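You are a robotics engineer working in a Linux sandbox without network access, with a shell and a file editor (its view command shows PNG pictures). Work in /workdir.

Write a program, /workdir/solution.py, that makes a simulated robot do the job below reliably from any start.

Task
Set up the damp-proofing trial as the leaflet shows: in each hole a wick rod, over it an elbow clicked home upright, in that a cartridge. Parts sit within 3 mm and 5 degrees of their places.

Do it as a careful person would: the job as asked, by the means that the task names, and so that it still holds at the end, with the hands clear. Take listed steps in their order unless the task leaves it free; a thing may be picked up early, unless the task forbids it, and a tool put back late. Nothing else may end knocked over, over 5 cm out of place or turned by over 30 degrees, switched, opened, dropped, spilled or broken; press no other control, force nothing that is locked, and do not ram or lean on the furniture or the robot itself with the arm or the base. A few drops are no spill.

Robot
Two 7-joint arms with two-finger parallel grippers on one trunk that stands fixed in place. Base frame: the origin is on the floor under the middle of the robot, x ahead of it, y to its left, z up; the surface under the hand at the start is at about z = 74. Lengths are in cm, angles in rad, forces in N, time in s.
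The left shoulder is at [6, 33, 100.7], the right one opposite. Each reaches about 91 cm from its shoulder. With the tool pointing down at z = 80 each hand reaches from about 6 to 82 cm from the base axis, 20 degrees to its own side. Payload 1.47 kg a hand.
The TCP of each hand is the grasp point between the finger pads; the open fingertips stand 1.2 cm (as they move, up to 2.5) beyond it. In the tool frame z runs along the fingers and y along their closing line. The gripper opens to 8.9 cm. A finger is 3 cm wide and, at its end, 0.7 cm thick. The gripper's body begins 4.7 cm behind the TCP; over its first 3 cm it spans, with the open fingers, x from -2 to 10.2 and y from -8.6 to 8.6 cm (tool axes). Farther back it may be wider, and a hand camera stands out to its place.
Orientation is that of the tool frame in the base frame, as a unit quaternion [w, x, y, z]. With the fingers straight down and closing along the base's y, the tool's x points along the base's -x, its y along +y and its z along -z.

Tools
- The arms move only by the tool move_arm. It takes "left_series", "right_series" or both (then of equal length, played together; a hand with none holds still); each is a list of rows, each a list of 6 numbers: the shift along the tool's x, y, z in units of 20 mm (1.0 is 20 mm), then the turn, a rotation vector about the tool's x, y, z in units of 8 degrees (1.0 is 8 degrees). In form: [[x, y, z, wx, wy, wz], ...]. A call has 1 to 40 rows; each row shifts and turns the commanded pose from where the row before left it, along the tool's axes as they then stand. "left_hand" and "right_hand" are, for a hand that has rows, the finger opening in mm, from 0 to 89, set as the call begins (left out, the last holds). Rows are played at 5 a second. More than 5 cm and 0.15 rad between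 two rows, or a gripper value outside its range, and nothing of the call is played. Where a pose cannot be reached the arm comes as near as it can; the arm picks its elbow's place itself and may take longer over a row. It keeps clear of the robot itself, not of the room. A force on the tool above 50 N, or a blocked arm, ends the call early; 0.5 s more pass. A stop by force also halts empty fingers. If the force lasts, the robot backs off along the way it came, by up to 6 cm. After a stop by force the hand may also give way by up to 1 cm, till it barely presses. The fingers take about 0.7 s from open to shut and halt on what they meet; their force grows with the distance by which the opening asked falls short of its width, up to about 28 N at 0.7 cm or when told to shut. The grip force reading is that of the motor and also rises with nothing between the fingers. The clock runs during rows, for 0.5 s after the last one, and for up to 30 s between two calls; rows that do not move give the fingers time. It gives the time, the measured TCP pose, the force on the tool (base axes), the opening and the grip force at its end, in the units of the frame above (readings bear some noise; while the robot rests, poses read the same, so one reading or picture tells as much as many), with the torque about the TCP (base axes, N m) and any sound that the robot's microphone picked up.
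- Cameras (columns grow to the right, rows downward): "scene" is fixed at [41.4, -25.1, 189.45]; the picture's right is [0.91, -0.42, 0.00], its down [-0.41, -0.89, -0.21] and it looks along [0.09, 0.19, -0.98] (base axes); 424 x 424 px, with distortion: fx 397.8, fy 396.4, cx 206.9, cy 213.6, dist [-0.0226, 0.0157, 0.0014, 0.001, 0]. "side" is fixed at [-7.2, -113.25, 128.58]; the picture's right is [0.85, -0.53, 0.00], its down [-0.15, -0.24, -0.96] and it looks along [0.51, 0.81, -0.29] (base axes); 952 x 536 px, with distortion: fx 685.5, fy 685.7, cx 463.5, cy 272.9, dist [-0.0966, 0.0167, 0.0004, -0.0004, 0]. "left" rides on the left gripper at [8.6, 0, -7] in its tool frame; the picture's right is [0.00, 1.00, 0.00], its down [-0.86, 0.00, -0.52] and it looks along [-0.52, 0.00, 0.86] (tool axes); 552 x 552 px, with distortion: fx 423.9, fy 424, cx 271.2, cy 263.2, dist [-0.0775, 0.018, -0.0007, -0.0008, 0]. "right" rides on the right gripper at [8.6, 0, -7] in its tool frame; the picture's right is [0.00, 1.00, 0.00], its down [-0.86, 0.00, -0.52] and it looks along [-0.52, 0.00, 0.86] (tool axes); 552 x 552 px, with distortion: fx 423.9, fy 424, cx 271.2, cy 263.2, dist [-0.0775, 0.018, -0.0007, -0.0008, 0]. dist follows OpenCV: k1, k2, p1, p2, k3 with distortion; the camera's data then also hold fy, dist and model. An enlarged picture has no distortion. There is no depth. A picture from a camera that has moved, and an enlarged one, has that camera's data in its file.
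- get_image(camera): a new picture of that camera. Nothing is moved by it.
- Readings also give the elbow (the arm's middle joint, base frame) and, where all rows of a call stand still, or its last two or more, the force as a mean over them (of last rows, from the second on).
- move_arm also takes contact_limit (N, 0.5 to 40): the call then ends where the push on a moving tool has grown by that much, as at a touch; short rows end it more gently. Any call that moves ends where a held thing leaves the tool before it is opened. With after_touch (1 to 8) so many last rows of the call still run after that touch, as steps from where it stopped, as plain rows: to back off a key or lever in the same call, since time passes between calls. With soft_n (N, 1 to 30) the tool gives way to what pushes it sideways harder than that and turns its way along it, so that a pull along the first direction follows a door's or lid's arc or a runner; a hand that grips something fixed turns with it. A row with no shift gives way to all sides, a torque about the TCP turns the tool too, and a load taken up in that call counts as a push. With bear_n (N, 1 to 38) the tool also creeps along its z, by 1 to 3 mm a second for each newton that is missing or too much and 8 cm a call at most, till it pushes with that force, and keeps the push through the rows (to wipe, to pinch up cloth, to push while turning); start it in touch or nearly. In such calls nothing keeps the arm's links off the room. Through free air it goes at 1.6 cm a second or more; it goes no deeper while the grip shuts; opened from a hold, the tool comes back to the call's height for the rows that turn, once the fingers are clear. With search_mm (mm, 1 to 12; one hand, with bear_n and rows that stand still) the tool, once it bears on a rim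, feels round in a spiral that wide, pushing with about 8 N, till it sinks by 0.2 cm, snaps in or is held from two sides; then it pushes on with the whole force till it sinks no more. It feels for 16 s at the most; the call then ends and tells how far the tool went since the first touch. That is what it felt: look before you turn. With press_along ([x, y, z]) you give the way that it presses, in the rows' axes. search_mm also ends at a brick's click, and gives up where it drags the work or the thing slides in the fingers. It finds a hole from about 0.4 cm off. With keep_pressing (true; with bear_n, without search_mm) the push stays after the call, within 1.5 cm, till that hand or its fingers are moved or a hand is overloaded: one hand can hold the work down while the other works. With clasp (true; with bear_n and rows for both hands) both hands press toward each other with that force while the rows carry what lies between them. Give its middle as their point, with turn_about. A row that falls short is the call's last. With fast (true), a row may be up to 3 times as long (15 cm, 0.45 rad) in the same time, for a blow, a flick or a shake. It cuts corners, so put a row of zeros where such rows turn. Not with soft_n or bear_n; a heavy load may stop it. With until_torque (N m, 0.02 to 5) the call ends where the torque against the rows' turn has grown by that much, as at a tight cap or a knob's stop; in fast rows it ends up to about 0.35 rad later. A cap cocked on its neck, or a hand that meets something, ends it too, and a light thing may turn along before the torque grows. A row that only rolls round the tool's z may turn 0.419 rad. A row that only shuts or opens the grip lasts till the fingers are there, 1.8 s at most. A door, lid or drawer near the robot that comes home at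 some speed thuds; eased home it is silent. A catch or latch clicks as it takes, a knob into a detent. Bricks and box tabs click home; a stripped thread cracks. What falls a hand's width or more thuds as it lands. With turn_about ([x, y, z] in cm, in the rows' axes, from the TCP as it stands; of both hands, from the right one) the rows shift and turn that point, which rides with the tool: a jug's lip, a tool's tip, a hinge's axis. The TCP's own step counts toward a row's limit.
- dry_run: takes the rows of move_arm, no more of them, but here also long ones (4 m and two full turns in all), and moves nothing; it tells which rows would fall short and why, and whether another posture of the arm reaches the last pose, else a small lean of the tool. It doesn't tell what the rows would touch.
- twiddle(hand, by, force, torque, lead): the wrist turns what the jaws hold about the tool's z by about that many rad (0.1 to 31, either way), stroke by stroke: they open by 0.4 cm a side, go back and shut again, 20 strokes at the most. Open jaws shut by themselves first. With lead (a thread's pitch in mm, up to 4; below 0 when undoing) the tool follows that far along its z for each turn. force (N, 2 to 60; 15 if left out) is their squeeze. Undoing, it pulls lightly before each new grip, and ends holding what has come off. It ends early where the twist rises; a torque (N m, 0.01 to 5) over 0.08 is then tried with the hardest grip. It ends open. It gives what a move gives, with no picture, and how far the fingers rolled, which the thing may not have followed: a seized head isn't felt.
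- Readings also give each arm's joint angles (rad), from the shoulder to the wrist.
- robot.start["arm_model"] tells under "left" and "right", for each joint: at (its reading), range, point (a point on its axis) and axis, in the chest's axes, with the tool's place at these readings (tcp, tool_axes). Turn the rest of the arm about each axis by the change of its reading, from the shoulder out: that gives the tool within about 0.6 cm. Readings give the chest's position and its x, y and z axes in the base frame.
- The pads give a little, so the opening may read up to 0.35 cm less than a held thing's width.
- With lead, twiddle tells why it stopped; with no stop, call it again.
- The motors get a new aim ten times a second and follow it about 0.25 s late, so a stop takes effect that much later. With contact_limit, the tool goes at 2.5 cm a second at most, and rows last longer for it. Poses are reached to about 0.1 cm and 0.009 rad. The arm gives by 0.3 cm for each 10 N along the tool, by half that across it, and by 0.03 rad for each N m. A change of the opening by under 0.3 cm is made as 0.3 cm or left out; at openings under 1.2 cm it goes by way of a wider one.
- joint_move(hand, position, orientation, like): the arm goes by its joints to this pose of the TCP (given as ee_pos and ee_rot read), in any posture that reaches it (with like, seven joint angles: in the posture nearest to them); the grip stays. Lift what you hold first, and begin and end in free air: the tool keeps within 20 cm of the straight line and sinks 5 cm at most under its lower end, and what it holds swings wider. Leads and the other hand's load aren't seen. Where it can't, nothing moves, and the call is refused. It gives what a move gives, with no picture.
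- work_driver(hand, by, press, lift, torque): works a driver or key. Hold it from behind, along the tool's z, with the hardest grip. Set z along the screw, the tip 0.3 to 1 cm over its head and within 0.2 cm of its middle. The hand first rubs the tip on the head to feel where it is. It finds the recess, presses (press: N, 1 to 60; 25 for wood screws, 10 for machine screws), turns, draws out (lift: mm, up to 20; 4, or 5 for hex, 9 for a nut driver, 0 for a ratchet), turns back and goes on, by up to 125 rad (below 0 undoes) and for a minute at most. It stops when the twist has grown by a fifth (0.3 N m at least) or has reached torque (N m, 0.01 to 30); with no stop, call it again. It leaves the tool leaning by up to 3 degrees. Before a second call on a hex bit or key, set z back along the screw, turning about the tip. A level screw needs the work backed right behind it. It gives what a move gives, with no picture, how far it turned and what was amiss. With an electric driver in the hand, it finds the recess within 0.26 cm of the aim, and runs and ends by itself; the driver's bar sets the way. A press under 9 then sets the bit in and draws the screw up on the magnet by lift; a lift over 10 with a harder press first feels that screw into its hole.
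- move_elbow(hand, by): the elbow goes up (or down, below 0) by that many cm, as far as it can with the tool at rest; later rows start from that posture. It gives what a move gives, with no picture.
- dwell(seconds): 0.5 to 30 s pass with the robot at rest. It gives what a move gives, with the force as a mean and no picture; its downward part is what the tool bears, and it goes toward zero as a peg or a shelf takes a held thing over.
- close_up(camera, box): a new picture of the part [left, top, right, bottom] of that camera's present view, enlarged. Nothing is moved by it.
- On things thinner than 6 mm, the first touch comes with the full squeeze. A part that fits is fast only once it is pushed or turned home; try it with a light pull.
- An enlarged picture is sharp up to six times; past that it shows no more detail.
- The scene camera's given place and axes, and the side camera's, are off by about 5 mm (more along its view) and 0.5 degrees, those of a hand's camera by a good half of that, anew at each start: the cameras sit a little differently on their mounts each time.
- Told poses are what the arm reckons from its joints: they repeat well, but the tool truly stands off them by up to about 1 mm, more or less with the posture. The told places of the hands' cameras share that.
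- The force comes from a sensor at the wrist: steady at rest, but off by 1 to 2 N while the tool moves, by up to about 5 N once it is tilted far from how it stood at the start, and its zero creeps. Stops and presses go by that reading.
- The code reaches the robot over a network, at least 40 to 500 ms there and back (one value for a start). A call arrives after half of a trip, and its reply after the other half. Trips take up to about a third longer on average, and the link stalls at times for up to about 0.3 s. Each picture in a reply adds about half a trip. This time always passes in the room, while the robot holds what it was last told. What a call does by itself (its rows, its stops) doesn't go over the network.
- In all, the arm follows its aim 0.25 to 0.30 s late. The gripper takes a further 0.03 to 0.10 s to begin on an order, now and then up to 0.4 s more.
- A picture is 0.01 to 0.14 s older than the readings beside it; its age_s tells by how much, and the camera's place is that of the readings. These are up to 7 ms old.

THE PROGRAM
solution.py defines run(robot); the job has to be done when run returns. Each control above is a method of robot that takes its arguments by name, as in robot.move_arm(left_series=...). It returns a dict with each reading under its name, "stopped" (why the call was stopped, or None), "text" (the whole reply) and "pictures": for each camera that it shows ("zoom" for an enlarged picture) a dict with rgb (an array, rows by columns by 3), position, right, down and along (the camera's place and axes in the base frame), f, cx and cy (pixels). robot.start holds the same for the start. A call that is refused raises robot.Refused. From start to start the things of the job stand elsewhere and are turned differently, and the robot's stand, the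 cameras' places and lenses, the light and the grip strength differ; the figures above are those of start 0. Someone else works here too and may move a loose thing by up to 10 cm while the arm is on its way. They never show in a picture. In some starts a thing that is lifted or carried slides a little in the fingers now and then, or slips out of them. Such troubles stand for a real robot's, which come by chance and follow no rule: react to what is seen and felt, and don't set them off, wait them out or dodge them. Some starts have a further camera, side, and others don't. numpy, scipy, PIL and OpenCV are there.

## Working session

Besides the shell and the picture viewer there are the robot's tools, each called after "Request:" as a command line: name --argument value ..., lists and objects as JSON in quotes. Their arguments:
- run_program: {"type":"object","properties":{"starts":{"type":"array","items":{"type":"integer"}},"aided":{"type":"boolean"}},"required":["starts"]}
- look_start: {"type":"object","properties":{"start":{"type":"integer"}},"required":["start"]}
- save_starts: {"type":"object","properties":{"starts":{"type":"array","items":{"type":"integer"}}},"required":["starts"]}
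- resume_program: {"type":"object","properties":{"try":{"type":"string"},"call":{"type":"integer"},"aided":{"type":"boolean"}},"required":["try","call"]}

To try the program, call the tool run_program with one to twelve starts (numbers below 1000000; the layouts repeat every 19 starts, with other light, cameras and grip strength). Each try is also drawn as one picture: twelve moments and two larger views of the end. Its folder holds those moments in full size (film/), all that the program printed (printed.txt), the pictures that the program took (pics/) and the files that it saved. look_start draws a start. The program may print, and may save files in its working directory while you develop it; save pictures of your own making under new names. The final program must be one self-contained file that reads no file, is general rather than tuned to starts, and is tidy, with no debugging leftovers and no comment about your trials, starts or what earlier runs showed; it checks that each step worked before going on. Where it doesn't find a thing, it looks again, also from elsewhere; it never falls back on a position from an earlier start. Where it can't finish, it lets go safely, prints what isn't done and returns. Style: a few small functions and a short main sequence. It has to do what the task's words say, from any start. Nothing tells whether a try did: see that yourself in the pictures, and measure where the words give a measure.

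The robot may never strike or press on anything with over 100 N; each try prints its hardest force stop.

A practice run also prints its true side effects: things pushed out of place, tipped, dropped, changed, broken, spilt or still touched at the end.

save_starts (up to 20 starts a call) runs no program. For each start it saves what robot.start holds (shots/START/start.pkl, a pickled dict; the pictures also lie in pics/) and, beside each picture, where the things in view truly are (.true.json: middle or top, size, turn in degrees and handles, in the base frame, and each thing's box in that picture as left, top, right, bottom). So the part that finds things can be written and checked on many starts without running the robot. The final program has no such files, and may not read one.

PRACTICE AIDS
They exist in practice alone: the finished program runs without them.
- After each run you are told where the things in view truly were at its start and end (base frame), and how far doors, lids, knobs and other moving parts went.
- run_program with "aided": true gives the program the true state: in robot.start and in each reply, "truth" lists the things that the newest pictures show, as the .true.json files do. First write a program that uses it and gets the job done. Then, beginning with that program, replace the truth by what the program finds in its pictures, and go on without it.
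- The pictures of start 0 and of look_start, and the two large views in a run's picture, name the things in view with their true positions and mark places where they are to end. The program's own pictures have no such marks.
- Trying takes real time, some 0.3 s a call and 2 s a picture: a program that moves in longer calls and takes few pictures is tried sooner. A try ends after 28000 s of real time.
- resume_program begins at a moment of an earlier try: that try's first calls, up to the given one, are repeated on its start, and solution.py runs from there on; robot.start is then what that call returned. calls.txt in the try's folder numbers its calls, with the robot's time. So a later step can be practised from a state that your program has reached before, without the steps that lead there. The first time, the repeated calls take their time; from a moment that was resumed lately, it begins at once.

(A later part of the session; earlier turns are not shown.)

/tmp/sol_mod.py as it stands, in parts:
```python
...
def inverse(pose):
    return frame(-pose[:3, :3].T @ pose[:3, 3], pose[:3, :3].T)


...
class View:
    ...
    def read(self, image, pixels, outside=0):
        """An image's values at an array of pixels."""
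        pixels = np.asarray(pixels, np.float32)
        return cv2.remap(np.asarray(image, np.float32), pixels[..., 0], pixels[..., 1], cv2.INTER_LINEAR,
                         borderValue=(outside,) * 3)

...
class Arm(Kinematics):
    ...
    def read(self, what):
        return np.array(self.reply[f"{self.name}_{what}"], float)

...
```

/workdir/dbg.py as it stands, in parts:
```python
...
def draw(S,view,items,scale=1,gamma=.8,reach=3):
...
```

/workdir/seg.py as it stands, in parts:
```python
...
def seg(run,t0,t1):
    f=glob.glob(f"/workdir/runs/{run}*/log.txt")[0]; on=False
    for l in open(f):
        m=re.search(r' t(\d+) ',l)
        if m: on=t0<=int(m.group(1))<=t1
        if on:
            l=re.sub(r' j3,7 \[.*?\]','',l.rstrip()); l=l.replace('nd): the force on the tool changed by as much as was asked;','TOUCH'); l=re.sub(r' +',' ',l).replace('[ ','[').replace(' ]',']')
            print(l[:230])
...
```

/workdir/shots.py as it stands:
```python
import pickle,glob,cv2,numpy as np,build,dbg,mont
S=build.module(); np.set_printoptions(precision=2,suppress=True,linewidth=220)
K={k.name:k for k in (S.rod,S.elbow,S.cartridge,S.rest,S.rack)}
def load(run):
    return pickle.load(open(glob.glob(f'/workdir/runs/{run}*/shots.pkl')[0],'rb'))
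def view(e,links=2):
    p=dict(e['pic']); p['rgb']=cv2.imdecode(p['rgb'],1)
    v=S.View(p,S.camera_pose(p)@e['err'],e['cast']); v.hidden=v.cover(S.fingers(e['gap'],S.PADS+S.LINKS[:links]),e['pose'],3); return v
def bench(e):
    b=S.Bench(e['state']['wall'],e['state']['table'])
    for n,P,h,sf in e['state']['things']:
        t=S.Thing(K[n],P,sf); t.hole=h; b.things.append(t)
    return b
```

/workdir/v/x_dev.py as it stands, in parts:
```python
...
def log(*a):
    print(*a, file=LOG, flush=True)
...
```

```bash
cd /workdir && f() { sed 's/ j3,7 \[[^]]*\]//; s/nd): the force on the tool changed by as much as was asked;/TOUCH/' | tr -s ' ' | cut -c1-200; }; for s in 4 8; do echo "--- $s"; tail -16 runs/017_start$s/log.txt | f; done; for s in 5 7; do echo "--- $s"; tail -22 runs/017_start$s/log.txt | f | head -18; done
```

```text
--- 4
 #109 t195 l 3 [58.6 27.84 82.45] [0. 4.5 0.1] F [-0.1 0. -0.2] T [-0.01 -0.01 0. ] g 1.16 
 #110 shot 18 gauge_grip
> grip shift [ 0.02 -0. -0.06] turn [0.01 0.53 0.17] est-true [ 0.04 -0.06 0.1 ] axis [ 1. -0. -0.] true [59.3, 27.9, 80.9] yaw -90.0 tilt 90 ft [80.2, 81.6]
 #111 t196 l 1 [58.59 27.92 82.68] [0. 4.4 0.2] F [ 0.3 -0.1 -0.6] T [0.01 0.04 0. ] g 1.16 
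 #112 t199 l 13 [63.54 27.92 82.58] [ 0.1 4.2 -0.1] F [-1.4 1. -2.3] T [-0.02 0.1 0.02] g 1.16 
 #113 t200 l 1 [63.59 27.88 82.57] [ 0.2 4.2 -0.1] F [-0.5 0.9 -1.1] T [-0.05 0.01 0. ] g 1.16 
> press left 0.07 
> feed False
 #114 t201 l 3 [63.46 27.86 82.56] [ 0.2 4.2 -0.1] F [-0.1 0.2 -0.5] T [-0.03 -0.01 0. ] g 3.15 
 #115 t203 l 4 [56.35 27.81 82.6 ] [ 0.2 4.4 -0.1] F [-0.1 -0.1 0.2] T [ 0.01 -0.01 0.01] g 3.15 
 #116 t204 l 1 [56.31 27.92 81.6 ] [-0.3 4.2 -0.1] F [ 0.1 0.1 -0.2] T [-0.03 0.01 -0.01] g 3.15 
 #117 t205 l 3 [56.37 27.91 81.69] [-0.3 4.2 -0.1] F [-0.9 0.3 2.5] T [ 0.03 0.04 -0.01] g 0.0 
 #118 t206 l 8 [57.1 27.85 81.89] [-0.3 4.1 -0.1] F [-1.1 0.1 -0.1] T [ 0. -0.01 0.01] g 0.0 stopped in row 4 (left hand): the held thing left the tool; the commanded pose is now the measured one
! push_home: stopped in row 4 (left hand): the held thing left the tool; the commanded pose is now the measured one
! deliver: stopped in row 4 (left hand): the held thing left the tool; the commanded pose is now the measured one
END t206 real 224 cpu 23
--- 8
 #62 shot 9 gauge_grip
> grip shift [-0.04 -0. 0.01] turn [0.02 0.71 0.32] est-true [-0.07 -0.04 -0. ] axis [ 1. -0. -0.01] true [49.5, 18.0, 80.9] yaw -90.0 tilt 90 ft [80.2, 81.5]
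 #63 t132 l 1 [48.55 17.94 82.39] [0. 4.8 0. ] F [ 0.2 0.1 -0.3] T [-0.02 0.04 -0.01] g 1.16 
 #64 t135 l 13 [53.56 17.93 82.45] [0. 4.7 0. ] F [ 0.2 0.1 -0.2] T [-0.01 0.03 -0.01] g 1.16 
 #65 t136 l 1 [53.63 17.95 82.43] [ 0.1 4.7 -0. ] F [ 0. -0.3 -0.1] T [0.04 0.01 0. ] g 1.16 
> press left -0.03 
> feed False
 #66 t137 l 3 [53.62 17.94 82.44] [0. 4.8 0. ] F [ 0.1 -0.2 0.1] T [0.02 0.01 0. ] g 3.16 
 #67 t138 l 4 [46.58 17.92 82.38] [ 0.1 4.8 -0. ] F [-0.1 0.2 -0.2] T [-0.03 -0.01 -0.01] g 3.16 
 #68 t139 l 1 [46.72 17.98 81.57] [ 0.1 4.1 -0. ] F [0.4 0.2 0.8] T [-0.01 0.03 -0.01] g 3.16 
 #69 t140 l 1 [46.63 17.99 81.6 ] [-0.3 4.1 0. ] F [0.7 0.1 2.4] T [ 0.05 0.03 -0.01] g 3.16 
 #70 t142 l 3 [46.55 17.94 81.58] [-0.4 3.7 0.4] F [-0.6 0.7 2.5] T [0. 0.05 0. ] g 0.0 
 #71 t142 l 8 [47.24 17.93 81.69] [-0.4 3.7 0.4] F [ 0.3 -0.1 0. ] T [0.01 0.04 0. ] g 0.0 stopped in row 3 (left hand): the held thing left the tool; the commanded pose is now the measured one
! push_home: stopped in row 3 (left hand): the held thing left the tool; the commanded pose is now the measured one
! deliver: stopped in row 3 (left hand): the held thing left the tool; the commanded pose is now the measured one
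END t142 real 163 cpu 23
--- 5
 #89 t171 l 3 [53.09 27.92 82.45] [ 0.2 4.4 -0.2] F [-0.2 0.2 0. ] T [-0.02 -0.03 -0.01] g 1.17 
 #90 t172 l 2 [53.56 27.88 82.46] [ 0.2 4.4 -0.2] F [-0.1 1.1 0.2] T [-0.04 -0.02 0.01] g 1.17 
 #91 t173 l 1 [53.66 27.92 82.46] [ 0.2 4.4 -0.2] F [-0.2 0.2 0. ] T [-0.02 -0.02 -0.01] g 1.17 
 #92 t174 l 1 [53.7 27.9 82.46] [ 0.2 4.4 -0.2] F [-0.4 0.4 0.1] T [ 0.05 -0.04 0.01] g 1.17 
> press left 0.01 
> feed False
 #93 t176 l 3 [53.7 27.9 82.46] [ 0.2 4.4 -0.2] F [-0.3 -0.2 0.1] T [ 0.02 -0.03 -0.02] g 3.16 
 #94 t177 l 4 [46.63 27.84 82.44] [ 0.1 4.4 -0.2] F [0. 0.1 0.3] T [ 0. 0.03 -0.03] g 3.16 
 #95 t178 l 1 [46.65 27.88 81.58] [ 0.2 4.2 -0.2] F [-0.1 0.2 0.7] T [-0.02 0.01 -0.02] g 3.16 
 #96 t180 l 3 [46.64 27.88 81.57] [0.1 4. 0.3] F [0. 0.1 0.6] T [ 0. 0. -0.01] g 0.0 
 #97 t182 l 8 [47.42 27.85 81.9 ] [0.1 3.3 0.5] F [-0.2 0.2 0.4] T [-0.02 -0.01 -0.02] g 0.0 TOUCH 
 #98 t183 l 3 [47.76 27.89 81.85] [ 0.1 4.1 -0.1] F [-3.7 -0.1 1.7] T [-0.07 0.01 -0.02] g 0.0 
 #99 t185 l 3 [47.79 27.9 81.79] [-0. 3.8 -0.1] F [-11.3 0. 4.9] T [-0.06 0.09 0. ] g 0.0 
 #100 t186 l 2 [47.83 27.89 81.8 ] [-0. 3.6 -0.1] F [-16.6 0.7 6.2] T [-0.03 0.11 0. ] g 0.0 
 #101 t187 l 2 [47.85 27.87 81.82] [-0.1 3. -0.1] F [-21.4 -0.6 5.2] T [-0.05 0.2 -0.01] g 0.0 
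 #102 t188 l 1 [47.89 27.83 81.71] [-0.1 2.9 0. ] F [-0.5 0.5 0.5] T [-0.06 -0.05 -0.03] g 0.0 
> press left 3.67 
 #103 t188 l 1 [46.28 27.78 81.71] [-0.1 2.9 0. ] F [0.1 0.5 0.1] T [-0.06 0.02 -0.02] g 0.0 
--- 7
 #83 shot 13 gauge_grip
> grip shift [ 0.03 0.03 -0.1 ] turn [-0.05 0.24 -0.24] est-true [-0.03 -0.02 0.07] axis [ 1. 0.01 -0. ] true [44.2, 23.1, 81.1] yaw -90.0 tilt 90 ft [80.4, 81.8]
 #84 t178 l 1 [43.44 23.07 82.5 ] [0.1 4. 0.1] F [-0.2 0.1 -0.1] T [-0.03 -0.01 0.01] g 1.16 
 #85 t181 l 14 [48.69 23.02 82.47] [0.1 4. 0.1] F [-0.3 -0.2 -0.3] T [-0.03 -0.05 0. ] g 1.16 
 #86 t182 l 1 [48.68 23.03 82.47] [0.1 4. 0.1] F [0. 0.3 0. ] T [-0.05 -0.02 0. ] g 1.16 
> press left 0.04 
> feed False
 #87 t184 l 3 [48.64 22.93 82.46] [0.1 4. 0.1] F [ 0. 0.4 -0.4] T [-0.07 0.01 0.01] g 3.16 
 #88 t186 l 4 [41.45 22.96 82.48] [0.1 4.2 0.1] F [ 0. 0.6 -0.3] T [-0.09 0.01 0.02] g 3.16 
 #89 t187 l 1 [41.4 23.03 81.65] [0.2 4. 0.1] F [-0.2 0.4 -0.2] T [-0.05 -0.03 0.02] g 3.16 
 #90 t189 l 3 [41.39 23.04 81.65] [0.1 4. 0.1] F [-0.2 0.1 -0.4] T [-0.01 -0.03 0.02] g 0.0 
 #91 t192 l 8 [42.27 22.99 81.94] [-0.1 3.3 0. ] F [ 0. 0.4 -0.3] T [-0.06 0.01 0.02] g 0.0 TOUCH 
 #92 t193 l 3 [42.5 23. 81.9] [0.3 4.1 0.1] F [-4.4 0.2 0.8] T [-0.02 0.04 0.01] g 0.0 
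 #93 t195 l 3 [42.55 23. 81.91] [0.2 3.7 0.2] F [-14.2 0.4 5.2] T [0. 0.12 0.01] g 0.0 
 #94 t196 l 2 [42.58 23. 81.95] [0.1 3.1 0.5] F [-20.1 -0.6 6.9] T [0. 0.23 0. ] g 0.0 
 #95 t197 l 1 [42.57 22.92 81.93] [0.1 3.2 0.3] F [ 0. 0.3 -0.3] T [-0.05 0.02 0.02] g 0.0 
> press left 3.89 
 #96 t198 l 1 [41.04 22.89 81.96] [0. 3.2 0.3] F [-0.1 0.4 -0.2] T [-0.06 -0.01 0.01] g 0.0 
```

```bash
cd /workdir && grep -v "^  #" runs/017_start1/log.txt | grep -v "^> pick" | tr -s ' ' | cut -c1-200
```

```text
survey wall [51.1 12.98 74. ] 0.15032944090267122 [('wick rod', 5), ('elbow', 5), ('cartridge', 5), ('wick rest', 1), ('rack', 1)]
> stock [('wick rod', 5), ('elbow', 5), ('cartridge', 5)]
== t47 real 75 right cartridge at [ 44.99 -11.13 81.24] -> [ 53.23 -35.01 74. ] grip 0 [-120. 0. 0.] [-149.8 -0. 0. ] open 6.2 6.2
> grip shift [ 0.11 -0.07 -0.07] turn [ 0.12 -1.24 -0.03] est-true [0.16 0.09 0.09] axis [0.02 0.01 1. ] true [53.1, -35.0, 83.7] yaw -96.0 tilt 0 ft [76.5, 91.0]
> feed True
> inspect off [ 0.11 -0.01 0.02] [-0.02 0.29 0. ] match 0.95 shown 1.00 est-true [ 0.04 0.08 -0.03] axis [0. 0. 1.] true [53.3, -35.1, 81.3] yaw -96.0 tilt 0 ft [74.0, 88.5]
== t98 real 123 right cartridge at [44.75 1.04 81.24] -> [ 69.19 -20.97 74. ] grip 0 [-75. 0. 0.] [-104.8 -0. 0. ] open 6.2 6.2
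> grip shift [ 0.16 -0.06 -0.03] turn [ 0.41 -1. -0.01] est-true [0.04 0.1 0.06] axis [0.01 0.01 1. ] true [69.2, -20.9, 83.7] yaw 169.0 tilt 0 ft [76.5, 91.0]
> feed True
> inspect off [ 0.05 0.02 -0.02] [-0.03 0.15 0. ] match 0.87 shown 1.00 est-true [ 0.04 -0.05 -0.07] axis [0. 0. 1.] true [69.2, -20.9, 81.3] yaw 169.0 tilt 0 ft [74.0, 88.5]
> wall left [51.01 13.02 74. ] [0.02 0.03 0.16] False
== t152 real 177 left wick rod at [33.27 20.58 76. ] -> 4 grip 1 [16. 4. 0.] [0.2 4. 0. ] open 3.2 3.2
> grip shift [-0. -0.04 -0.05] turn [ 0.02 0.26 -0.2 ] est-true [ 0.04 -0.01 0.07] axis [ 1. 0.01 -0.01] true [44.2, 33.0, 81.0] yaw -90.0 tilt 90 ft [80.3, 81.7]
> press left 0.07 
> feed False
> press left 0.05 
> push True
== t201 real 223 left wick rod at [34.56 16.24 76. ] -> 3 grip 1 [16. 4. -0.] [0.2 4. 0. ] open 3.2 3.2
> grip shift [ 0.06 -0.04 -0.1 ] turn [ 0.02 0.52 -0.2 ] est-true [0. 0. 0.09] axis [ 1. 0.01 -0.01] true [44.3, 23.0, 81.0] yaw -90.0 tilt 90 ft [80.4, 81.7]
> press left 2.27 
> grip shift [-0. -0.03 -0.08] turn [ 0.01 0.36 -0.2 ] est-true [ 0.04 -0.08 0.02] axis [1. 0.01 0. ] true [44.3, 23.0, 80.8] yaw -90.0 tilt 90 ft [80.1, 81.5]
> press left -0.08 
> feed False
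> press left 0.07 
> push True
> wall right [51.16 12.97 73.97] [-0.11 0.02 0.06] False
== t281 real 301 right wick rod at [35.76 12.04 76. ] -> 2 grip 1 [16. 4. -0.] [0.2 4. 0. ] open 3.2 3.2
> grip shift [0.12 0. 0.11] turn [-0.01 0.18 -0.05] est-true [ 0.08 0.03 -0.03] axis [ 1. 0. -0.] true [44.3, 12.9, 81.0] yaw -90.0 tilt 90 ft [80.3, 81.7]
> press left 0.04 
> feed False
> press left 0.22 
> push True
== t336 real 355 right wick rod at [32.01 24.99 76. ] -> 1 grip 1 [16.1 4. -0. ] [0.2 4. 0. ] open 3.2 3.2
> grip shift [ 0.03 0.04 -0.03] turn [-0.04 0.19 -0.03] est-true [ 0.1 -0.02 0.08] axis [ 1. 0. -0.01] true [44.4, 3.0, 80.9] yaw -90.0 tilt 90 ft [80.2, 81.6]
> press left 0.03 
> feed False
> press left 0.24 
> push True
== t400 real 415 left wick rod at [30.83 29.07 76. ] -> 0 grip 1 [16.1 4. -0. ] [0.2 4. 0. ] open 3.2 3.2
> grip shift [-0. -0.02 -0.04] turn [ 0.01 0.38 -0.18] est-true [-0.04 -0.06 0.09] axis [ 1. 0.01 -0.01] true [44.4, -7.0, 80.9] yaw -90.0 tilt 90 ft [80.2, 81.6]
> press left -0.06 
> feed False
> press left 0.16 
> push True
== t455 real 471 left elbow at [30.88 46.25 76.55] -> 4 grip 0 [-5.3 4. -0. ] [0.2 4. 0. ] open 4.35 4.35
> grip shift [ 0.09 -0.05 -0.05] turn [ 0.01 -0.8 -0.32] est-true [ 0.01 -0.07 -0.03] axis [1. 0.01 0.01] true [43.5, 33.0, 82.4] yaw -89.0 tilt 90 ft [79.8, 84.9]
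> press left -0.03 snap
> feed True
== t498 real 521 left elbow at [38.91 36.79 76.55] -> 3 grip 0 [-15.4 4. 0. ] [0.2 4. 0. ] open 4.35 4.35
> grip shift [ 0.04 -0.03 -0.12] turn [-0.02 -1.29 -0.21] est-true [ 0.07 -0.05 0.02] axis [1. 0.01 0.02] true [43.5, 23.0, 82.4] yaw -90.0 tilt 90 ft [79.8, 85.0]
> press left 0.0 snap
> feed True
== t548 real 581 left elbow at [44.88 51.18 76.55] -> 2 grip 0 [4. 4. 0.] [0.2 4. 0. ] open 4.35 4.35
> grip shift [-0.02 -0. 0.02] turn [ 0.1 -2.36 -0.08] est-true [ 0.06 -0.04 -0.08] axis [1. 0.01 0.04] true [43.6, 13.0, 82.4] yaw -90.0 tilt 90 ft [79.8, 84.9]
> press left -0.09 snap
> feed True
== t602 real 646 left elbow at [40.54 45.56 76.56] -> 1 grip 0 [-7. 4. 0.] [0.2 4. 0. ] open 4.35 4.35
> grip shift [ 0. -0.03 -0.09] turn [ 0.02 -1.09 -0.14] est-true [ 0.02 -0.07 -0. ] axis [1. 0. 0.02] true [43.6, 3.0, 82.4] yaw -90.0 tilt 90 ft [79.8, 84.9]
> press left 0.06 snap
> feed True
== t655 real 704 left elbow at [34.48 58.02 76.55] -> 0 grip 0 [27.3 4. -0. ] [0.2 4. 0. ] open 4.35 4.35
> grip shift [ 0.02 -0.03 -0.12] turn [-0.12 -0.96 -0.22] est-true [ 0.08 -0.04 0.06] axis [1. 0. 0.02] true [43.5, -7.0, 82.4] yaw -90.0 tilt 90 ft [79.9, 85.0]
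> press left 0.08 snap
> feed True
== t709 real 763 left cartridge at [ 27.43 -25.93 81.23] -> 4 grip 0 [105. -0. -0.] [-179.8 -0. -0. ] open 6.2 6.2
> grip shift [ 0.04 -0.02 -0.01] turn [-0.1 -0.77 -0.01] est-true [-0.05 0.04 0.05] axis [0.01 0. 1. ] true [46.4, 33.0, 93.4] yaw 152.0 tilt 0 ft [86.1, 100.7]
> press left 0.02 
> feed True
> inspect off [-0.07 0.03 -0.07] [-0.16 0.73 -0. ] match 0.86 shown 1.00 est-true [-0.15 0.03 -0.11] axis [0.01 0. 1. ] true [46.4, 33.0, 89.5] yaw 152.0 tilt 1 ft [82.2, 96.8]
== t753 real 811 left cartridge at [ 44.86 -22.55 81.24] -> 3 grip 2 [105. -15. 0.] [150.2 -15. -0. ] open 6.2 6.2
> grip shift [ 0.2 0.01 -0.31] turn [-0.14 0.13 -0.03] est-true [-0.18 0.12 -0.06] axis [0. 0. 1.] true [46.6, 22.8, 93.8] yaw -43.0 tilt 0 ft [86.5, 101.1]
> press left -0.06 
> feed True
> inspect off [ 0.06 -0.07 -0.08] [1.18 2.3 0. ] match 0.93 shown 1.00 est-true [-0.1 0.13 -0.12] axis [ 0.04 -0.02 1. ] true [46.5, 22.8, 89.5] yaw -43.0 tilt 3 ft [82.1, 96.8]
== t802 real 866 right cartridge at [ 41.43 -30.29 81.23] -> 2 grip 0 [165. 0. 0.] [-149.8 -0. 0. ] open 6.2 6.2
> grip shift [ 0.13 -0.01 -0.11] turn [-0.34 -1.31 -0.02] est-true [0.17 0.13 0.03] axis [0.01 0.02 1. ] true [46.5, 12.9, 93.4] yaw 169.0 tilt 1 ft [86.1, 100.7]
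> press left 0.09 
> feed True
> inspect off [-0.07 0.07 0.02] [-0.19 0.98 -0. ] match 0.88 shown 1.00 est-true [ 0.05 0.07 -0.05] axis [0.02 0.01 1. ] true [46.4, 13.0, 89.5] yaw 169.0 tilt 1 ft [82.2, 96.8]
== t846 real 913 right cartridge at [ 53.3 -35.09 81.24] -> 1 grip 0 [165.2 -0. -0. ] [-149.8 -0. 0. ] open 6.2 6.2
> grip shift [ 0.12 -0.01 -0.08] turn [-0.15 -1.51 -0.01] est-true [0.09 0.11 0.08] axis [0.02 0.02 1. ] true [46.5, 3.0, 93.4] yaw -51.0 tilt 0 ft [86.1, 100.6]
> press left 0.11 
> feed True
> inspect off [-0.11 0.14 0.01] [-0.27 0.34 0. ] match 0.84 shown 1.00 est-true [ 0.12 0.04 -0.04] axis [0.01 0.01 1. ] true [46.3, 3.1, 89.5] yaw -51.0 tilt 1 ft [82.2, 96.7]
== t893 real 961 right cartridge at [ 69.19 -20.93 81.23] -> 0 grip 0 [-89.8 -0. 0. ] [-74.8 -0. 0. ] open 6.2 6.2
! carry: stopped in row 7 (right hand): the held thing left the tool; the commanded pose is now the measured one
! deliver: stopped in row 7 (right hand): the held thing left the tool; the commanded pose is now the measured one
> stock [('wick rod', 5), ('elbow', 5), ('cartridge', 5)]
== t925 real 988 right cartridge at [ 69.32 -20.82 81.23] -> 0 grip 0 [-75. -0. -0.] [-59.8 0. 0. ] open 6.2 6.2
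> grip shift [ 0.07 0.06 -0.06] turn [-0.16 -0.43 0.01] est-true [0.1 0.06 0.11] axis [-0.01 0.01 1. ] true [46.5, -7.0, 93.4] yaw -171.0 tilt 0 ft [86.2, 100.7]
> press left 0.05 
> feed True
> inspect off [-0.18 -0.04 0.03] [ 0.57 -0.05 0. ] match 0.81 shown 1.00 est-true [ 0.06 0.05 -0. ] axis [-0. -0.01 1. ] true [46.3, -7.1, 89.5] yaw -171.0 tilt 1 ft [82.2, 96.7]
END t973 real 1034 cpu 56
```

```bash
cd /workdir && cat > seg.py <<'E'
import sys,re,glob
def seg(run,t0,t1):
    f=glob.glob(f'/workdir/runs/{run}*/log.txt')[0]; on=False
    for l in open(f):
        m=re.search(r' t(\d+) ',l)
        if m: on=t0<=int(m.group(1))<=t1
        if on:
            l=re.sub(r' j3,7 \[.*?\]','',l.rstrip()); l=l.replace('nd): the force on the tool changed by as much as was asked;','TOUCH').replace('; the commanded pose is now the measured one','')
            l=re.sub(r' +',' ',l).replace('[ ','[').replace(' ]',']')
            if '-T' not in sys.argv: l=re.sub(r' T \[.*?\]','',l)
            print(l[:230])
seg(sys.argv[1],int(sys.argv[2]),int(sys.argv[3]))
E
python3 seg.py 017_start1 760 802 -T; python3 seg.py 017_start1 900 926; grep -h "^> wall\|^survey" runs/017*/log.txt | cut -c1-70
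```

```text
 #437 t764 l 10 [44.15 -19.9 93.66] [104.9 -14.8 -0.2] F [-0.7 0.5 2.1] T [0. -0.08 0.01] g 6.16
 #438 shot 50 check_pick
> pick est-true [-0.13 0.23 -0.34] axis [0. 0. 1.] true [44.8, -22.1, 81.6] yaw -89.0 tilt 0 ft [74.4, 88.9]
 #439 t766 l 1 [44.2 -20.08 92.75] [104.9 -14.8 -0.2] F [-0.7 0.5 1.9] T [0. -0.09 0.01] g 6.16
 #440 t769 l 6 [44.61 -21.62 86.95] [105.1 -14.9 -0.2] F [-0.5 0.5 1.9] T [0.01 -0.07 0.] g 6.16
 #441 t771 l 3 [44.57 -21.6 86.92] [105.1 -14.8 -0.2] F [-1.1 0.5 1.9] T [0. -0.09 0.02] g 4.16
 #442 t773 l 5 [44.56 -21.61 89.42] [105.1 -14.8 -0.2] F [-0.6 0.5 0.2] T [0. -0.06 0.01] g 4.16
 #444 t778 l 23 [46.05 23.14 99.05] [150.3 -14.8 -0.] F [-0.7 0.4 0.2] T [-0.02 -0.04 0.] g 4.16
 #445 shot 51 gauge_grip
> grip shift [0.2 0.01 -0.31] turn [-0.14 0.13 -0.03] est-true [-0.18 0.12 -0.06] axis [0. 0. 1.] true [46.6, 22.8, 93.8] yaw -43.0 tilt 0 ft [86.5, 101.1]
 #446 t780 l 1 [45.97 23.15 98.67] [150.3 -14.8 0.1] F [-0.6 0.3 0.4] T [0. 0. 0.] g 4.16
 #447 t782 l 10 [46.04 23.16 96.6] [150.3 -14.8 0.1] F [-1. 0.6 -1.2] T [-0.02 0.01 0.01] g 4.16 TOUCH
 #448 t784 l 3 [46.06 23.18 96.58] [150.3 -14.9 0.2] F [-2.3 0.4 5.5] T [-0.06 0.1 -0.01] g 4.16
 #449 t785 l 3 [46.12 23.11 96.46] [150.3 -15.4 -0.1] F [-2. -0.2 10.8] T [-0.05 0.06 -0.01] g 4.16
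 #450 t786 l 3 [46.13 23.1 95.99] [150.3 -15.4 -0.2] F [-0.6 -1. 10.1] T [-0.19 -0.14 0.] g 4.16
 #451 t788 l 3 [46.15 23.07 95.51] [149.8 -15.1 -0.4] F [-0.1 -1.2 10.9] T [-0.18 -0.04 -0.01] g 4.16
 #452 t789 l 3 [46.17 23.06 95.] [150.3 -14.8 -0.1] F [-0.1 0.6 10.7] T [-0.02 -0.12 -0.02] g 4.16
 #453 t790 l 2 [46.21 23.05 94.71] [150.3 -14.7 0.] F [-0.7 -0.2 11.1] T [-0.11 -0.03 -0.01] g 4.16
 #454 t792 l 2 [46.21 23.02 94.71] [150.3 -14.8 -0.1] F [-2.4 2.1 15.9] T [0.01 0. -0.02] g 4.16
 #455 t792 l 1 [46.22 23. 94.72] [150.4 -14.6 -0.2] F [-0.1 1.2 -1.2] T [0.03 -0.02 -0.01] g 4.16
> press left -0.06
> feed True
 #456 t794 l 3 [46.19 22.99 94.84] [150.4 -15. 0.1] F [-0.5 0.2 1.9] T [0. -0.02 -0.01] g 6.19
 #457 t795 l 2 [45.35 23.48 98.73] [150.4 -15. 0.1] F [-0.5 0.1 1.7] T [0.01 -0.02 -0.01] g 6.19
 #458 shot 52 inspect
> inspect off [0.06 -0.07 -0.08] [1.18 2.3 0.] match 0.93 shown 1.00 est-true [-0.1 0.13 -0.12] axis [0.04 -0.02 1.] true [46.5, 22.8, 89.5] yaw -43.0 tilt 3 ft [82.1, 96.8]
 #460 t799 l 8 [45.31 23.45 105.02] [150.4 -15. 0.1] F [-0.7 0.4 1.9] T [-0.04 -0.04 -0.02] g 6.19
 #461 t802 l J [23.98 49.98 112.04] [90.1 -0.2 -0.2] F [-0.7 0.5 1.5] T [-0.08 -0.1 -0.01] g 6.19
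== t802 real 866 right cartridge at [41.43 -30.29 81.23] -> 2 grip 0 [165. 0. 0.] [-149.8 -0. 0.] open 6.2 6.2
 #521 t900 r 3 [68.19 -21.12 104.65] [-90.2 -0.1 -0.1] F [-1.1 0.1 0.5] g 6.16
 #522 shot 61 check_pick
> pick est-true [0.03 0.01 0.05] axis [0. 0. 1.] true [69.2, -21.0, 81.2] yaw 169.0 tilt 0 ft [74.0, 88.5]
 #524 t905 r 10 [69.25 -20.97 94.04] [-90. -0.2 0.] F [-0.6 0. 0.7] g 6.16
 #525 shot 62 check_pick
> pick est-true [0.09 0.03 0.04] axis [0. 0. 1.] true [69.2, -21.0, 81.2] yaw 169.0 tilt 0 ft [74.0, 88.5]
 #526 t907 r 2 [69.3 -20.97 92.95] [-90.2 -0.2 -0.1] F [-0.7 0.3 0.9] g 6.16
 #527 t910 r 7 [69.25 -20.97 86.94] [-90.2 -0.2 -0.1] F [-1. 0.2 0.4] g 6.16
 #528 t912 r 3 [69.27 -20.98 86.98] [-90.2 -0.2 -0.1] F [-0.7 0.1 0.7] g 4.12
 #529 t914 r 5 [69.31 -20.95 89.47] [-90.2 -0.2 -0.1] F [-0.8 -0.2 -1.5] g 4.12
 #531 t916 r 25 [67.24 -21.01 99.22] [-89.1 -0.2 0.] F [-0.9 0. 0.3] g 0.0 stopped in row 7 (right hand): the held thing left the tool heard: thud
! carry: stopped in row 7 (right hand): the held thing left the tool
! deliver: stopped in row 7 (right hand): the held thing left the tool
 #533 t919 r 7 [67.26 -21.04 104.95] [-89.1 -0.2 -0.2] F [-0.8 0.2 0.5] g 0.0
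 #534 t923 r J [64.48 -19.4 105.44] [150.1 -30. 0.] F [-1.1 0.1 0.4] g 0.0
 #535 t925 r 3 [64.46 -19.36 105.42] [150.1 -29.9 0.1] F [-1.1 0.1 0.3] g 8.87
 #536 shot 63 take_stock
> stock [('wick rod', 5), ('elbow', 5), ('cartridge', 5)]
== t925 real 988 right cartridge at [69.32 -20.82 81.23] -> 0 grip 0 [-75. -0. -0.] [-59.8 0. 0.] open 6.2 6.2
survey wall [51.1  12.98 74.  ] 0.15032944090267122 [('wick rod', 5), 
> wall left [51.01 13.02 74.  ] [0.02 0.03 0.16] False
> wall right [51.16 12.97 73.97] [-0.11  0.02  0.06] False
survey wall [55.82  2.92 73.99] -0.0922857979143525 [('wick rod', 5), 
> wall left [55.94  2.95 73.93] [ 0.01 -0.01 -0.08] False
survey wall [60.92 13.02 74.  ] 0.31207943120525605 [('wick rod', 7), 
> wall left [60.97 13.   73.99] [-0.02  0.03  0.03] False
survey wall [65.9  7.9 74. ] 0.15246268599389703 [('wick rod', 5), ('e
> wall left [65.96  7.91 74.01] [-0.06  0.03 -0.17] False
survey wall [56.09  7.91 74.  ] 0.3895500116378019 [('wick rod', 5), (
> wall left [55.94  7.94 74.04] [-0.01  0.04  0.02] False
survey wall [51.08  2.91 74.  ] -0.16917921854268816 [('wick rod', 5),
> wall left [51.06  2.99 73.97] [-0.    0.01 -0.07] False
> wall right [51.09  2.92 73.94] [ 0.01  0.03 -0.08] False
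survey wall [50.98  3.05 74.  ] -0.029314187516991722 [('wick rod', 5)
> wall left [50.93  3.06 74.03] [0.1  0.03 0.1 ] False
survey wall [55.8  -2.09 74.  ] 0.157562072201051 [('wick rod', 5), ('
> wall left [55.93 -2.04 73.92] [ 0.03  0.05 -0.2 ] False
```

```bash
cd /workdir && grep -v "^  #" runs/017_start6/log.txt | grep -v "^> pick\|^> feed\|^> push" | tr -s ' ' | cut -c1-190; python3 - <<'E'
import re,glob
for f in sorted(glob.glob('/workdir/runs/017*/log.txt')):
    L=open(f).read().split('\n'); out=[]
    for i,l in enumerate(L):
        if 'snap' in l and l.startswith('> press'):
            out.append([re.search(r'F \[\s*(\S+)',x).group(1) for x in L[i-5:i-1] if 'F [' in x])
    print(f[-20:],out)
E
```

```text
survey wall [51.08 2.91 74. ] -0.16917921854268816 [('wick rod', 5), ('elbow', 5), ('cartridge', 4), ('wick rest', 1), ('rack', 1)]
> stock [('wick rod', 5), ('elbow', 5), ('cartridge', 5)]
== t70 real 91 right cartridge at [ 42.12 -18.19 81.24] -> [ 42.93 -47.07 74. ] grip 0 [-90. 0. -0.] [-135.2 -0. -0. ] open 6.2 6.2
> grip shift [ 0.09 0.01 -0.04] turn [-0.06 -1.02 0. ] est-true [ 0.04 0.02 -0.01] axis [0.01 0.01 1. ] true [43.0, -47.1, 83.8] yaw 108.0 tilt 0 ft [76.5, 91.0]
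> inspect off [-0. 0.07 -0.07] [ 0.12 -0.14 -0. ] match 0.91 shown 1.00 est-true [ 0.03 -0.1 -0.02] axis [-0. -0. 1.] true [42.9, -46.9, 81.2] yaw 108.0 tilt 0 ft [74.0, 88.5]
> wall left [51.06 2.99 73.97] [-0. 0.01 -0.07] False
== t120 real 138 left wick rod at [37.67 17.94 76. ] -> 4 grip 1 [147.9 4. -0. ] [-0.2 4. 0. ] open 3.2 3.2
> grip shift [ 0.01 -0.02 -0.05] turn [0.02 0.22 0.09] est-true [0.02 0.03 0.01] axis [ 1. 0. -0.] true [44.4, 23.0, 81.0] yaw 90.0 tilt 90 ft [80.3, 81.6]
> press left -0.09 
> press left 0.15 
> wall right [51.09 2.92 73.94] [ 0.01 0.03 -0.08] False
== t193 real 207 right wick rod at [35.25 14.36 76. ] -> 3 grip 1 [-32. 4. 0.] [-0.2 4. 0. ] open 3.2 3.2
> grip shift [-0.08 -0.06 0.04] turn [0.08 0.6 0.24] est-true [0.09 0.01 0.03] axis [ 1. -0.01 -0.01] true [44.4, 12.9, 80.9] yaw -90.0 tilt 90 ft [80.3, 81.6]
> press left 0.03 
> press left 0.18 
== t239 real 256 right wick rod at [32.94 10.51 76. ] -> 2 grip 1 [-31.8 4. -0. ] [-0.2 4. 0. ] open 3.2 3.2
> grip shift [ 0.01 -0.07 -0. ] turn [0.08 0.4 0.27] est-true [0.12 0. 0.03] axis [ 1. -0.01 -0.01] true [44.3, 2.9, 80.9] yaw -90.0 tilt 90 ft [80.3, 81.6]
> press left -0.08 
> press left 0.16 
== t285 real 303 right wick rod at [30.55 6.64 76. ] -> 1 grip 1 [-32.2 4. 0. ] [-0.2 4. 0. ] open 3.2 3.2
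> grip shift [-0.05 -0.02 -0.03] turn [0.04 0.71 0.28] est-true [ 0.06 -0.03 -0.05] axis [ 1. -0. -0.01] true [44.4, -7.1, 81.0] yaw -90.0 tilt 90 ft [80.3, 81.6]
> press left -0.0 
> press left 0.2 
== t330 real 346 right wick rod at [39.94 21.75 76. ] -> 0 grip 1 [-32.4 4. 0. ] [-0.2 4. 0. ] open 3.2 3.2
> grip shift [ 0.03 -0.05 0.01] turn [0.07 0.53 0.33] est-true [ 0.09 -0.06 -0.04] axis [ 1. -0.01 -0.01] true [44.3, -17.1, 80.9] yaw -90.0 tilt 90 ft [80.2, 81.6]
> press left 0.01 
> press left 0.1 
== t385 real 400 left elbow at [40.75 35.1 76.55] -> 4 grip 0 [-12.3 4. 0. ] [-0.2 4. 0. ] open 4.35 4.35
> grip shift [ 0.01 0.03 -0.12] turn [ 0.21 -1.43 0.09] est-true [0.06 0.02 0.02] axis [ 1. -0.01 0.02] true [43.6, 23.0, 82.3] yaw -90.0 tilt 90 ft [79.7, 84.9]
> press left 0.07 snap
== t432 real 454 left elbow at [51.7 40.27 76.55] -> 3 grip 0 [-5.6 4. -0. ] [-0.2 4. 0. ] open 4.35 4.35
> grip shift [ 0.01 0.04 -0.09] turn [ 0.18 -1.24 0.2 ] est-true [ 0.04 0.06 -0. ] axis [ 1. -0. 0.02] true [43.6, 12.9, 82.3] yaw -90.0 tilt 90 ft [79.7, 84.8]
> press left -0.0 snap
== t491 real 523 left elbow at [44.09 45.79 76.55] -> 2 grip 0 [ 7.5 4. -0. ] [-0.2 4. 0. ] open 4.35 4.35
> grip shift [ 0.03 0.01 -0.1 ] turn [-0. -1.33 0.09] est-true [ 0.03 -0.06 0.02] axis [1. 0. 0.02] true [43.7, 3.1, 82.3] yaw -90.0 tilt 90 ft [79.7, 84.9]
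> press left 0.06 snap
== t544 real 586 left elbow at [29.97 30.22 76.55] -> [34.77 -5.05 75.17] grip 8 [-140.7 -0. 0. ] [-150.2 -0. -0. ] open 4.7 4.7
> grip shift [ 0.02 -0.01 0.04] turn [0. 0.37 0.03] est-true [ 0.1 0.04 -0.11] axis [ 1. -0. 0.01] true [37.0, -5.1, 79.1] yaw -90.0 tilt 90 ft [76.5, 81.6]
== t576 real 619 left elbow at [37.06 -5.05 76.55] -> 1 grip 0 [-0.2 4. 0. ] [-0.2 4. 0. ] open 4.35 4.35
> grip shift [ 0.07 0.03 -0.07] turn [ 0.13 -1.16 0.16] est-true [ 0.02 -0.03 0.08] axis [ 1. -0.01 0.02] true [43.6, -6.9, 82.3] yaw -90.0 tilt 90 ft [79.8, 84.9]
> press left 0.11 snap
== t611 real 655 left elbow at [30.08 36.4 76.55] -> 0 grip 0 [-2.9 4. 0. ] [-0.2 4. 0. ] open 4.35 4.35
> grip shift [ 0.06 0.02 -0.06] turn [ 0.18 -1.29 0.08] est-true [ 0.01 -0.03 0.06] axis [1. 0. 0.03] true [43.7, -16.9, 82.3] yaw -90.0 tilt 90 ft [79.8, 84.9]
> press left 0.09 snap
== t666 real 711 right cartridge at [ 66.94 -20.21 81.23] -> 4 grip 2 [-165. -15. 0.] [-120.2 -15. -0. ] open 6.2 6.2
> grip shift [-0.01 -0.02 0.07] turn [0.44 0.23 0.11] est-true [-0.02 -0.05 -0.06] axis [ 0. -0.01 1. ] true [46.5, 23.0, 93.4] yaw 80.0 tilt 0 ft [86.1, 100.7]
> press left -0.0 
> inspect off [-0.08 0.12 -0.01] [-1.14 0.54 0. ] match 0.91 shown 1.00 est-true [-0.01 -0.05 -0.12] axis [0.01 0.02 1. ] true [46.4, 23.1, 89.5] yaw 81.0 tilt 2 ft [82.2, 96.8]
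== t706 real 757 right cartridge at [ 55.14 -26.9 81.24] -> 3 grip 0 [-90. 0. -0.] [-45.2 -0. 0. ] open 6.2 6.2
> grip shift [ 0.02 -0. 0.07] turn [-0.4 -0.54 -0.01] est-true [-0.02 -0.05 -0.03] axis [-0.01 -0. 1. ] true [46.5, 13.0, 93.4] yaw 68.0 tilt 1 ft [86.1, 100.7]
> press left -0.01 
> inspect off [-0.11 -0.04 0.01] [ 0.44 0.12 -0. ] match 0.87 shown 1.00 est-true [ 0.05 -0.12 -0. ] axis [ 0. -0.01 1. ] true [46.3, 13.0, 89.4] yaw 68.0 tilt 0 ft [82.2, 96.7]
== t750 real 806 right cartridge at [ 26.26 -35.08 81.24] -> 2 grip 0 [90. -0. 0.] [134.8 0. -0. ] open 6.2 6.2
> grip shift [0.02 0.05 0.03] turn [-0.09 -0.68 0.01] est-true [-0.02 -0.03 -0.02] axis [ 0.01 -0.01 1. ] true [46.5, 2.9, 93.4] yaw -127.0 tilt 0 ft [86.1, 100.7]
> press left 0.03 
> inspect off [-0.14 0.04 0. ] [ 0.09 0.09 -0. ] match 0.91 shown 1.00 est-true [ 0.01 -0.04 -0.11] axis [ 0. -0. 1.] true [46.3, 3.0, 89.5] yaw -127.0 tilt 0 ft [82.2, 96.7]
== t794 real 854 right cartridge at [ 42.86 -46.76 81.23] -> 1 grip 0 [-135.2 -0. -0. ] [-75.2 -0. 0. ] open 6.2 6.2
> grip shift [ 0. -0.02 0.09] turn [-0.07 -0.32 -0. ] est-true [-0.01 -0.06 -0.02] axis [-0.01 0. 1. ] true [46.5, -7.0, 93.3] yaw 168.0 tilt 0 ft [86.1, 100.6]
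> press left 0.04 
> inspect off [-0.12 -0. 0.02] [ 0.31 -0.19 -0. ] match 0.89 shown 1.00 est-true [ 0.01 -0.08 0. ] axis [-0. -0.01 1. ] true [46.3, -7.0, 89.4] yaw 168.0 tilt 0 ft [82.2, 96.7]
== t835 real 895 right cartridge at [ 68.47 -34.88 81.24] -> 0 grip 0 [150. -0. -0.] [179.8 -0. -0. ] open 6.2 6.2
> grip shift [ 0.04 0.08 -0.02] turn [-0.11 -0.95 0.01] est-true [ 0.06 -0.07 0.03] axis [0.02 0. 1. ] true [46.4, -17.1, 93.4] yaw 57.0 tilt 0 ft [86.2, 100.7]
> press left 0.07 
> inspect off [-0.09 0.04 0. ] [-0.05 0.05 0. ] match 0.87 shown 1.00 est-true [-0.07 -0.04 -0.11] axis [0. 0. 1.] true [46.4, -17.0, 89.5] yaw 57.0 tilt 0 ft [82.2, 96.7]
END t879 real 936 cpu 53
s/017_start1/log.txt [['-17.1', '-21.3', '-24.7', '-28.5'], ['-15.4', '-19.7', '-26.', '-30.4'], ['-14.', '-19.6', '-20.7', '-24.4'], ['-10.3', '-15.6', '-18.8', '-20.1'], ['-12.', '-16.5', '-20.8', '-22.8']]
s/017_start2/log.txt []
s/017_start3/log.txt []
s/017_start4/log.txt []
s/017_start5/log.txt []
s/017_start6/log.txt [['-9.', '-11.8', '-18.1', '-20.6'], ['-19.2', '-23.7', '-26.8', '-30.1'], ['-17.4', '-21.3', '-25.4', '-29.4'], ['-10.2', '-14.7', '-17.8', '-19.'], ['-10.4', '-13.8', '-16.9', '-20.7']]
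s/017_start7/log.txt []
s/017_start8/log.txt []
```

```bash
cd /workdir && cat dbg.py t17.py && cat > t18.py <<'E'
from shots import *
E=load('017_start1')+load('017_start6')
es=[e for e in E if e['why']=='gauge_grip' and e['move']['kind']=='cartridge']
ims=[]
for e in [es[2],es[3],es[4]]:
    v=view(e); ims.append(dbg.draw(S,v,[(S.CARTRIDGE,e['pose']@S.inverse(e['move']['grip']))],1))
import cv2
print(type(ims[0]), ims[0].shape if hasattr(ims[0],'shape') else '')
cv2.imwrite('v/a.png',np.hstack(ims)[...,::-1])
E
python3 t18.py
```

```text
import cv2, numpy as np
def draw(S,view,items,scale=1,gamma=.8,reach=3):
    im=np.ascontiguousarray((255*(view.rgb[:,:,::-1]/255.)**gamma).astype(np.uint8))
    im=cv2.resize(im,None,fx=scale,fy=scale,interpolation=cv2.INTER_CUBIC)
    for it in items:
        shape,pose=it[:2]
        p,n,o,s=view.edges(shape,pose,reach,it[2] if len(it)>2 else view.hidden)
        if not len(p): continue
        uv=view.project(p)
        for a,oo,ss in zip(uv,o[:,0],s[:,0]):
            cv2.circle(im,tuple(((a+.5)*scale-.5).round().astype(int)),max(0,scale//2),(0,255,0) if abs(oo)<1 and ss>.25 else (0,255,255) if abs(oo)<2 and ss>.25 else (0,0,255),-1)
    return im
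def toolpose(S,e):
    w,x,y,z=e['rot']; return S.frame(e['pos'],S.Rotation.from_quat([x,y,z,w]).as_matrix())
from shots import *
from scipy.optimize import least_squares
L=load('016')
print([ (t['name'],t['size']) for t in L[0]['truth'] if t['name']!='x'][:3], [t['size'] for e in L for t in e['truth'] or [] if t['name']=='feed elbow'][:1])
def elbow(p):
    return [S.box((p[0],p[1]),(-p[2],p[2]),(-p[3],p[3]),'blue'),S.drum(S.frame(),[(p[3],p[4]),(p[5],p[4])],'blue'),S.drum(S.ALONG_X,[(p[1],p[6]),(p[7],p[6])],'blue')]
def cart(p):
    return [S.drum(S.frame(),[(p[0],p[1]),(p[2],p[3]),(p[4],p[3]),(p[5],p[6])],'label'),S.drum(S.frame(),[(0,.72),(.4,p[7]),(p[0],p[7])],'red')]
def rodf(p):
    return [S.drum(S.ALONG_X,[(-p[0],p[1]),(-p[2],p[3]),(p[2],p[3]),(p[0],p[1])],'pale')]
def cases(kind):
    out=[]
    for e in L:
        if e['why'] not in('check_pick','inspect','gauge_grip','gauge_wall'): continue
        v=view(e); b=bench(e)
        if e['why']=='gauge_grip':
            if e['move']['kind']==kind.name: out.append((v,v.hidden,e['pose']@S.inverse(e['move']['grip']),(.1,.06,.06,.3,.3,.3),e['pose']))
            continue
        for t in b.loose(kind):
            if np.linalg.norm(t.middle()-v.pose[:3,3])<27:
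                P,m,sh=b.examine(v,kind,t.pose,itself=t)
                if m>.7 and sh>.8: out.append((v,b.hiding(v,kind,P,t),P,(1,1,.06,.2,.2,8 if kind is not S.cartridge else .01),None))
    return out
for kind,f,p in ((S.elbow,elbow,[-1.3,4.7,1.175,1.175,1.35,3.925,.95,5.95]),(S.cartridge,cart,[3.3,1.1,4.3,2.1,14.2,14.5,1.8,1.0]),(S.rod,rodf,[5.7,.45,5.55,.6])):
    C=cases(kind); p=np.array(p,float); print(kind.name,len(C))
    for it in range(5):
        A=np.zeros((len(p),len(p))); g=np.zeros(len(p)); tot=[]
        for v,h,P,fr,pv in C:
            P2,sh=S.fit([f(p)],P,[(v,h)],fr,pv if pv is not None else S.frame(S.place(P,kind.middle)),reaches=(6,4,3))
            pts,n,o,s=v.edges(f(p),P2,4,h); o=o[:,0]; w=s[:,0]/(1+(o/1.5)**2)**2; uv=v.project(pts); tot.append(sh)
            def support(shape,pose):
                # move of each outline point along its normal
                out=np.zeros(len(uv))
                base=np.array([np.abs((v.project(S.place(P2,so.corners))@n.T).max(0)-(uv*n).sum(1)) for so in f(p)]); k=base.argmin(0)
                for j,so in enumerate(shape): out[k==j]=(v.project(S.place(pose,so.corners))@n[k==j].T).max(0)
                return out
            s0=support(f(p),P2); J=np.array([(support(f(p+.01*d),P2)-s0)/.01 for d in np.eye(len(p))]).T
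            piv=pv if pv is not None else S.frame(S.place(P,kind.middle)); sc=np.r_[fr[:3],np.radians(fr[3:])]
            Q=np.array([(support(f(p),piv@S.twist(d*sc*.05)@S.inverse(piv)@P2)-s0)/.05 for d in np.eye(6)]).T
            D=S.inverse(piv)@P2@S.inverse(P)@piv; m=np.r_[D[:3,3],S.Rotation.from_matrix(D[:3,:3]).as_rotvec()]/sc
            w=w/6
            H=Q.T*w@Q+np.eye(6); B=J.T*w@Q
            A+=J.T*w@J-B@np.linalg.solve(H,B.T); g+=J.T@(w*o)-B@np.linalg.solve(H,Q.T@(w*o)-m)
        p=p+np.linalg.solve(A+30*np.eye(len(p)),g); print(np.round(p,3).tolist(),round(np.mean(tot),3))
<class 'numpy.ndarray'> (552, 552, 3)
```

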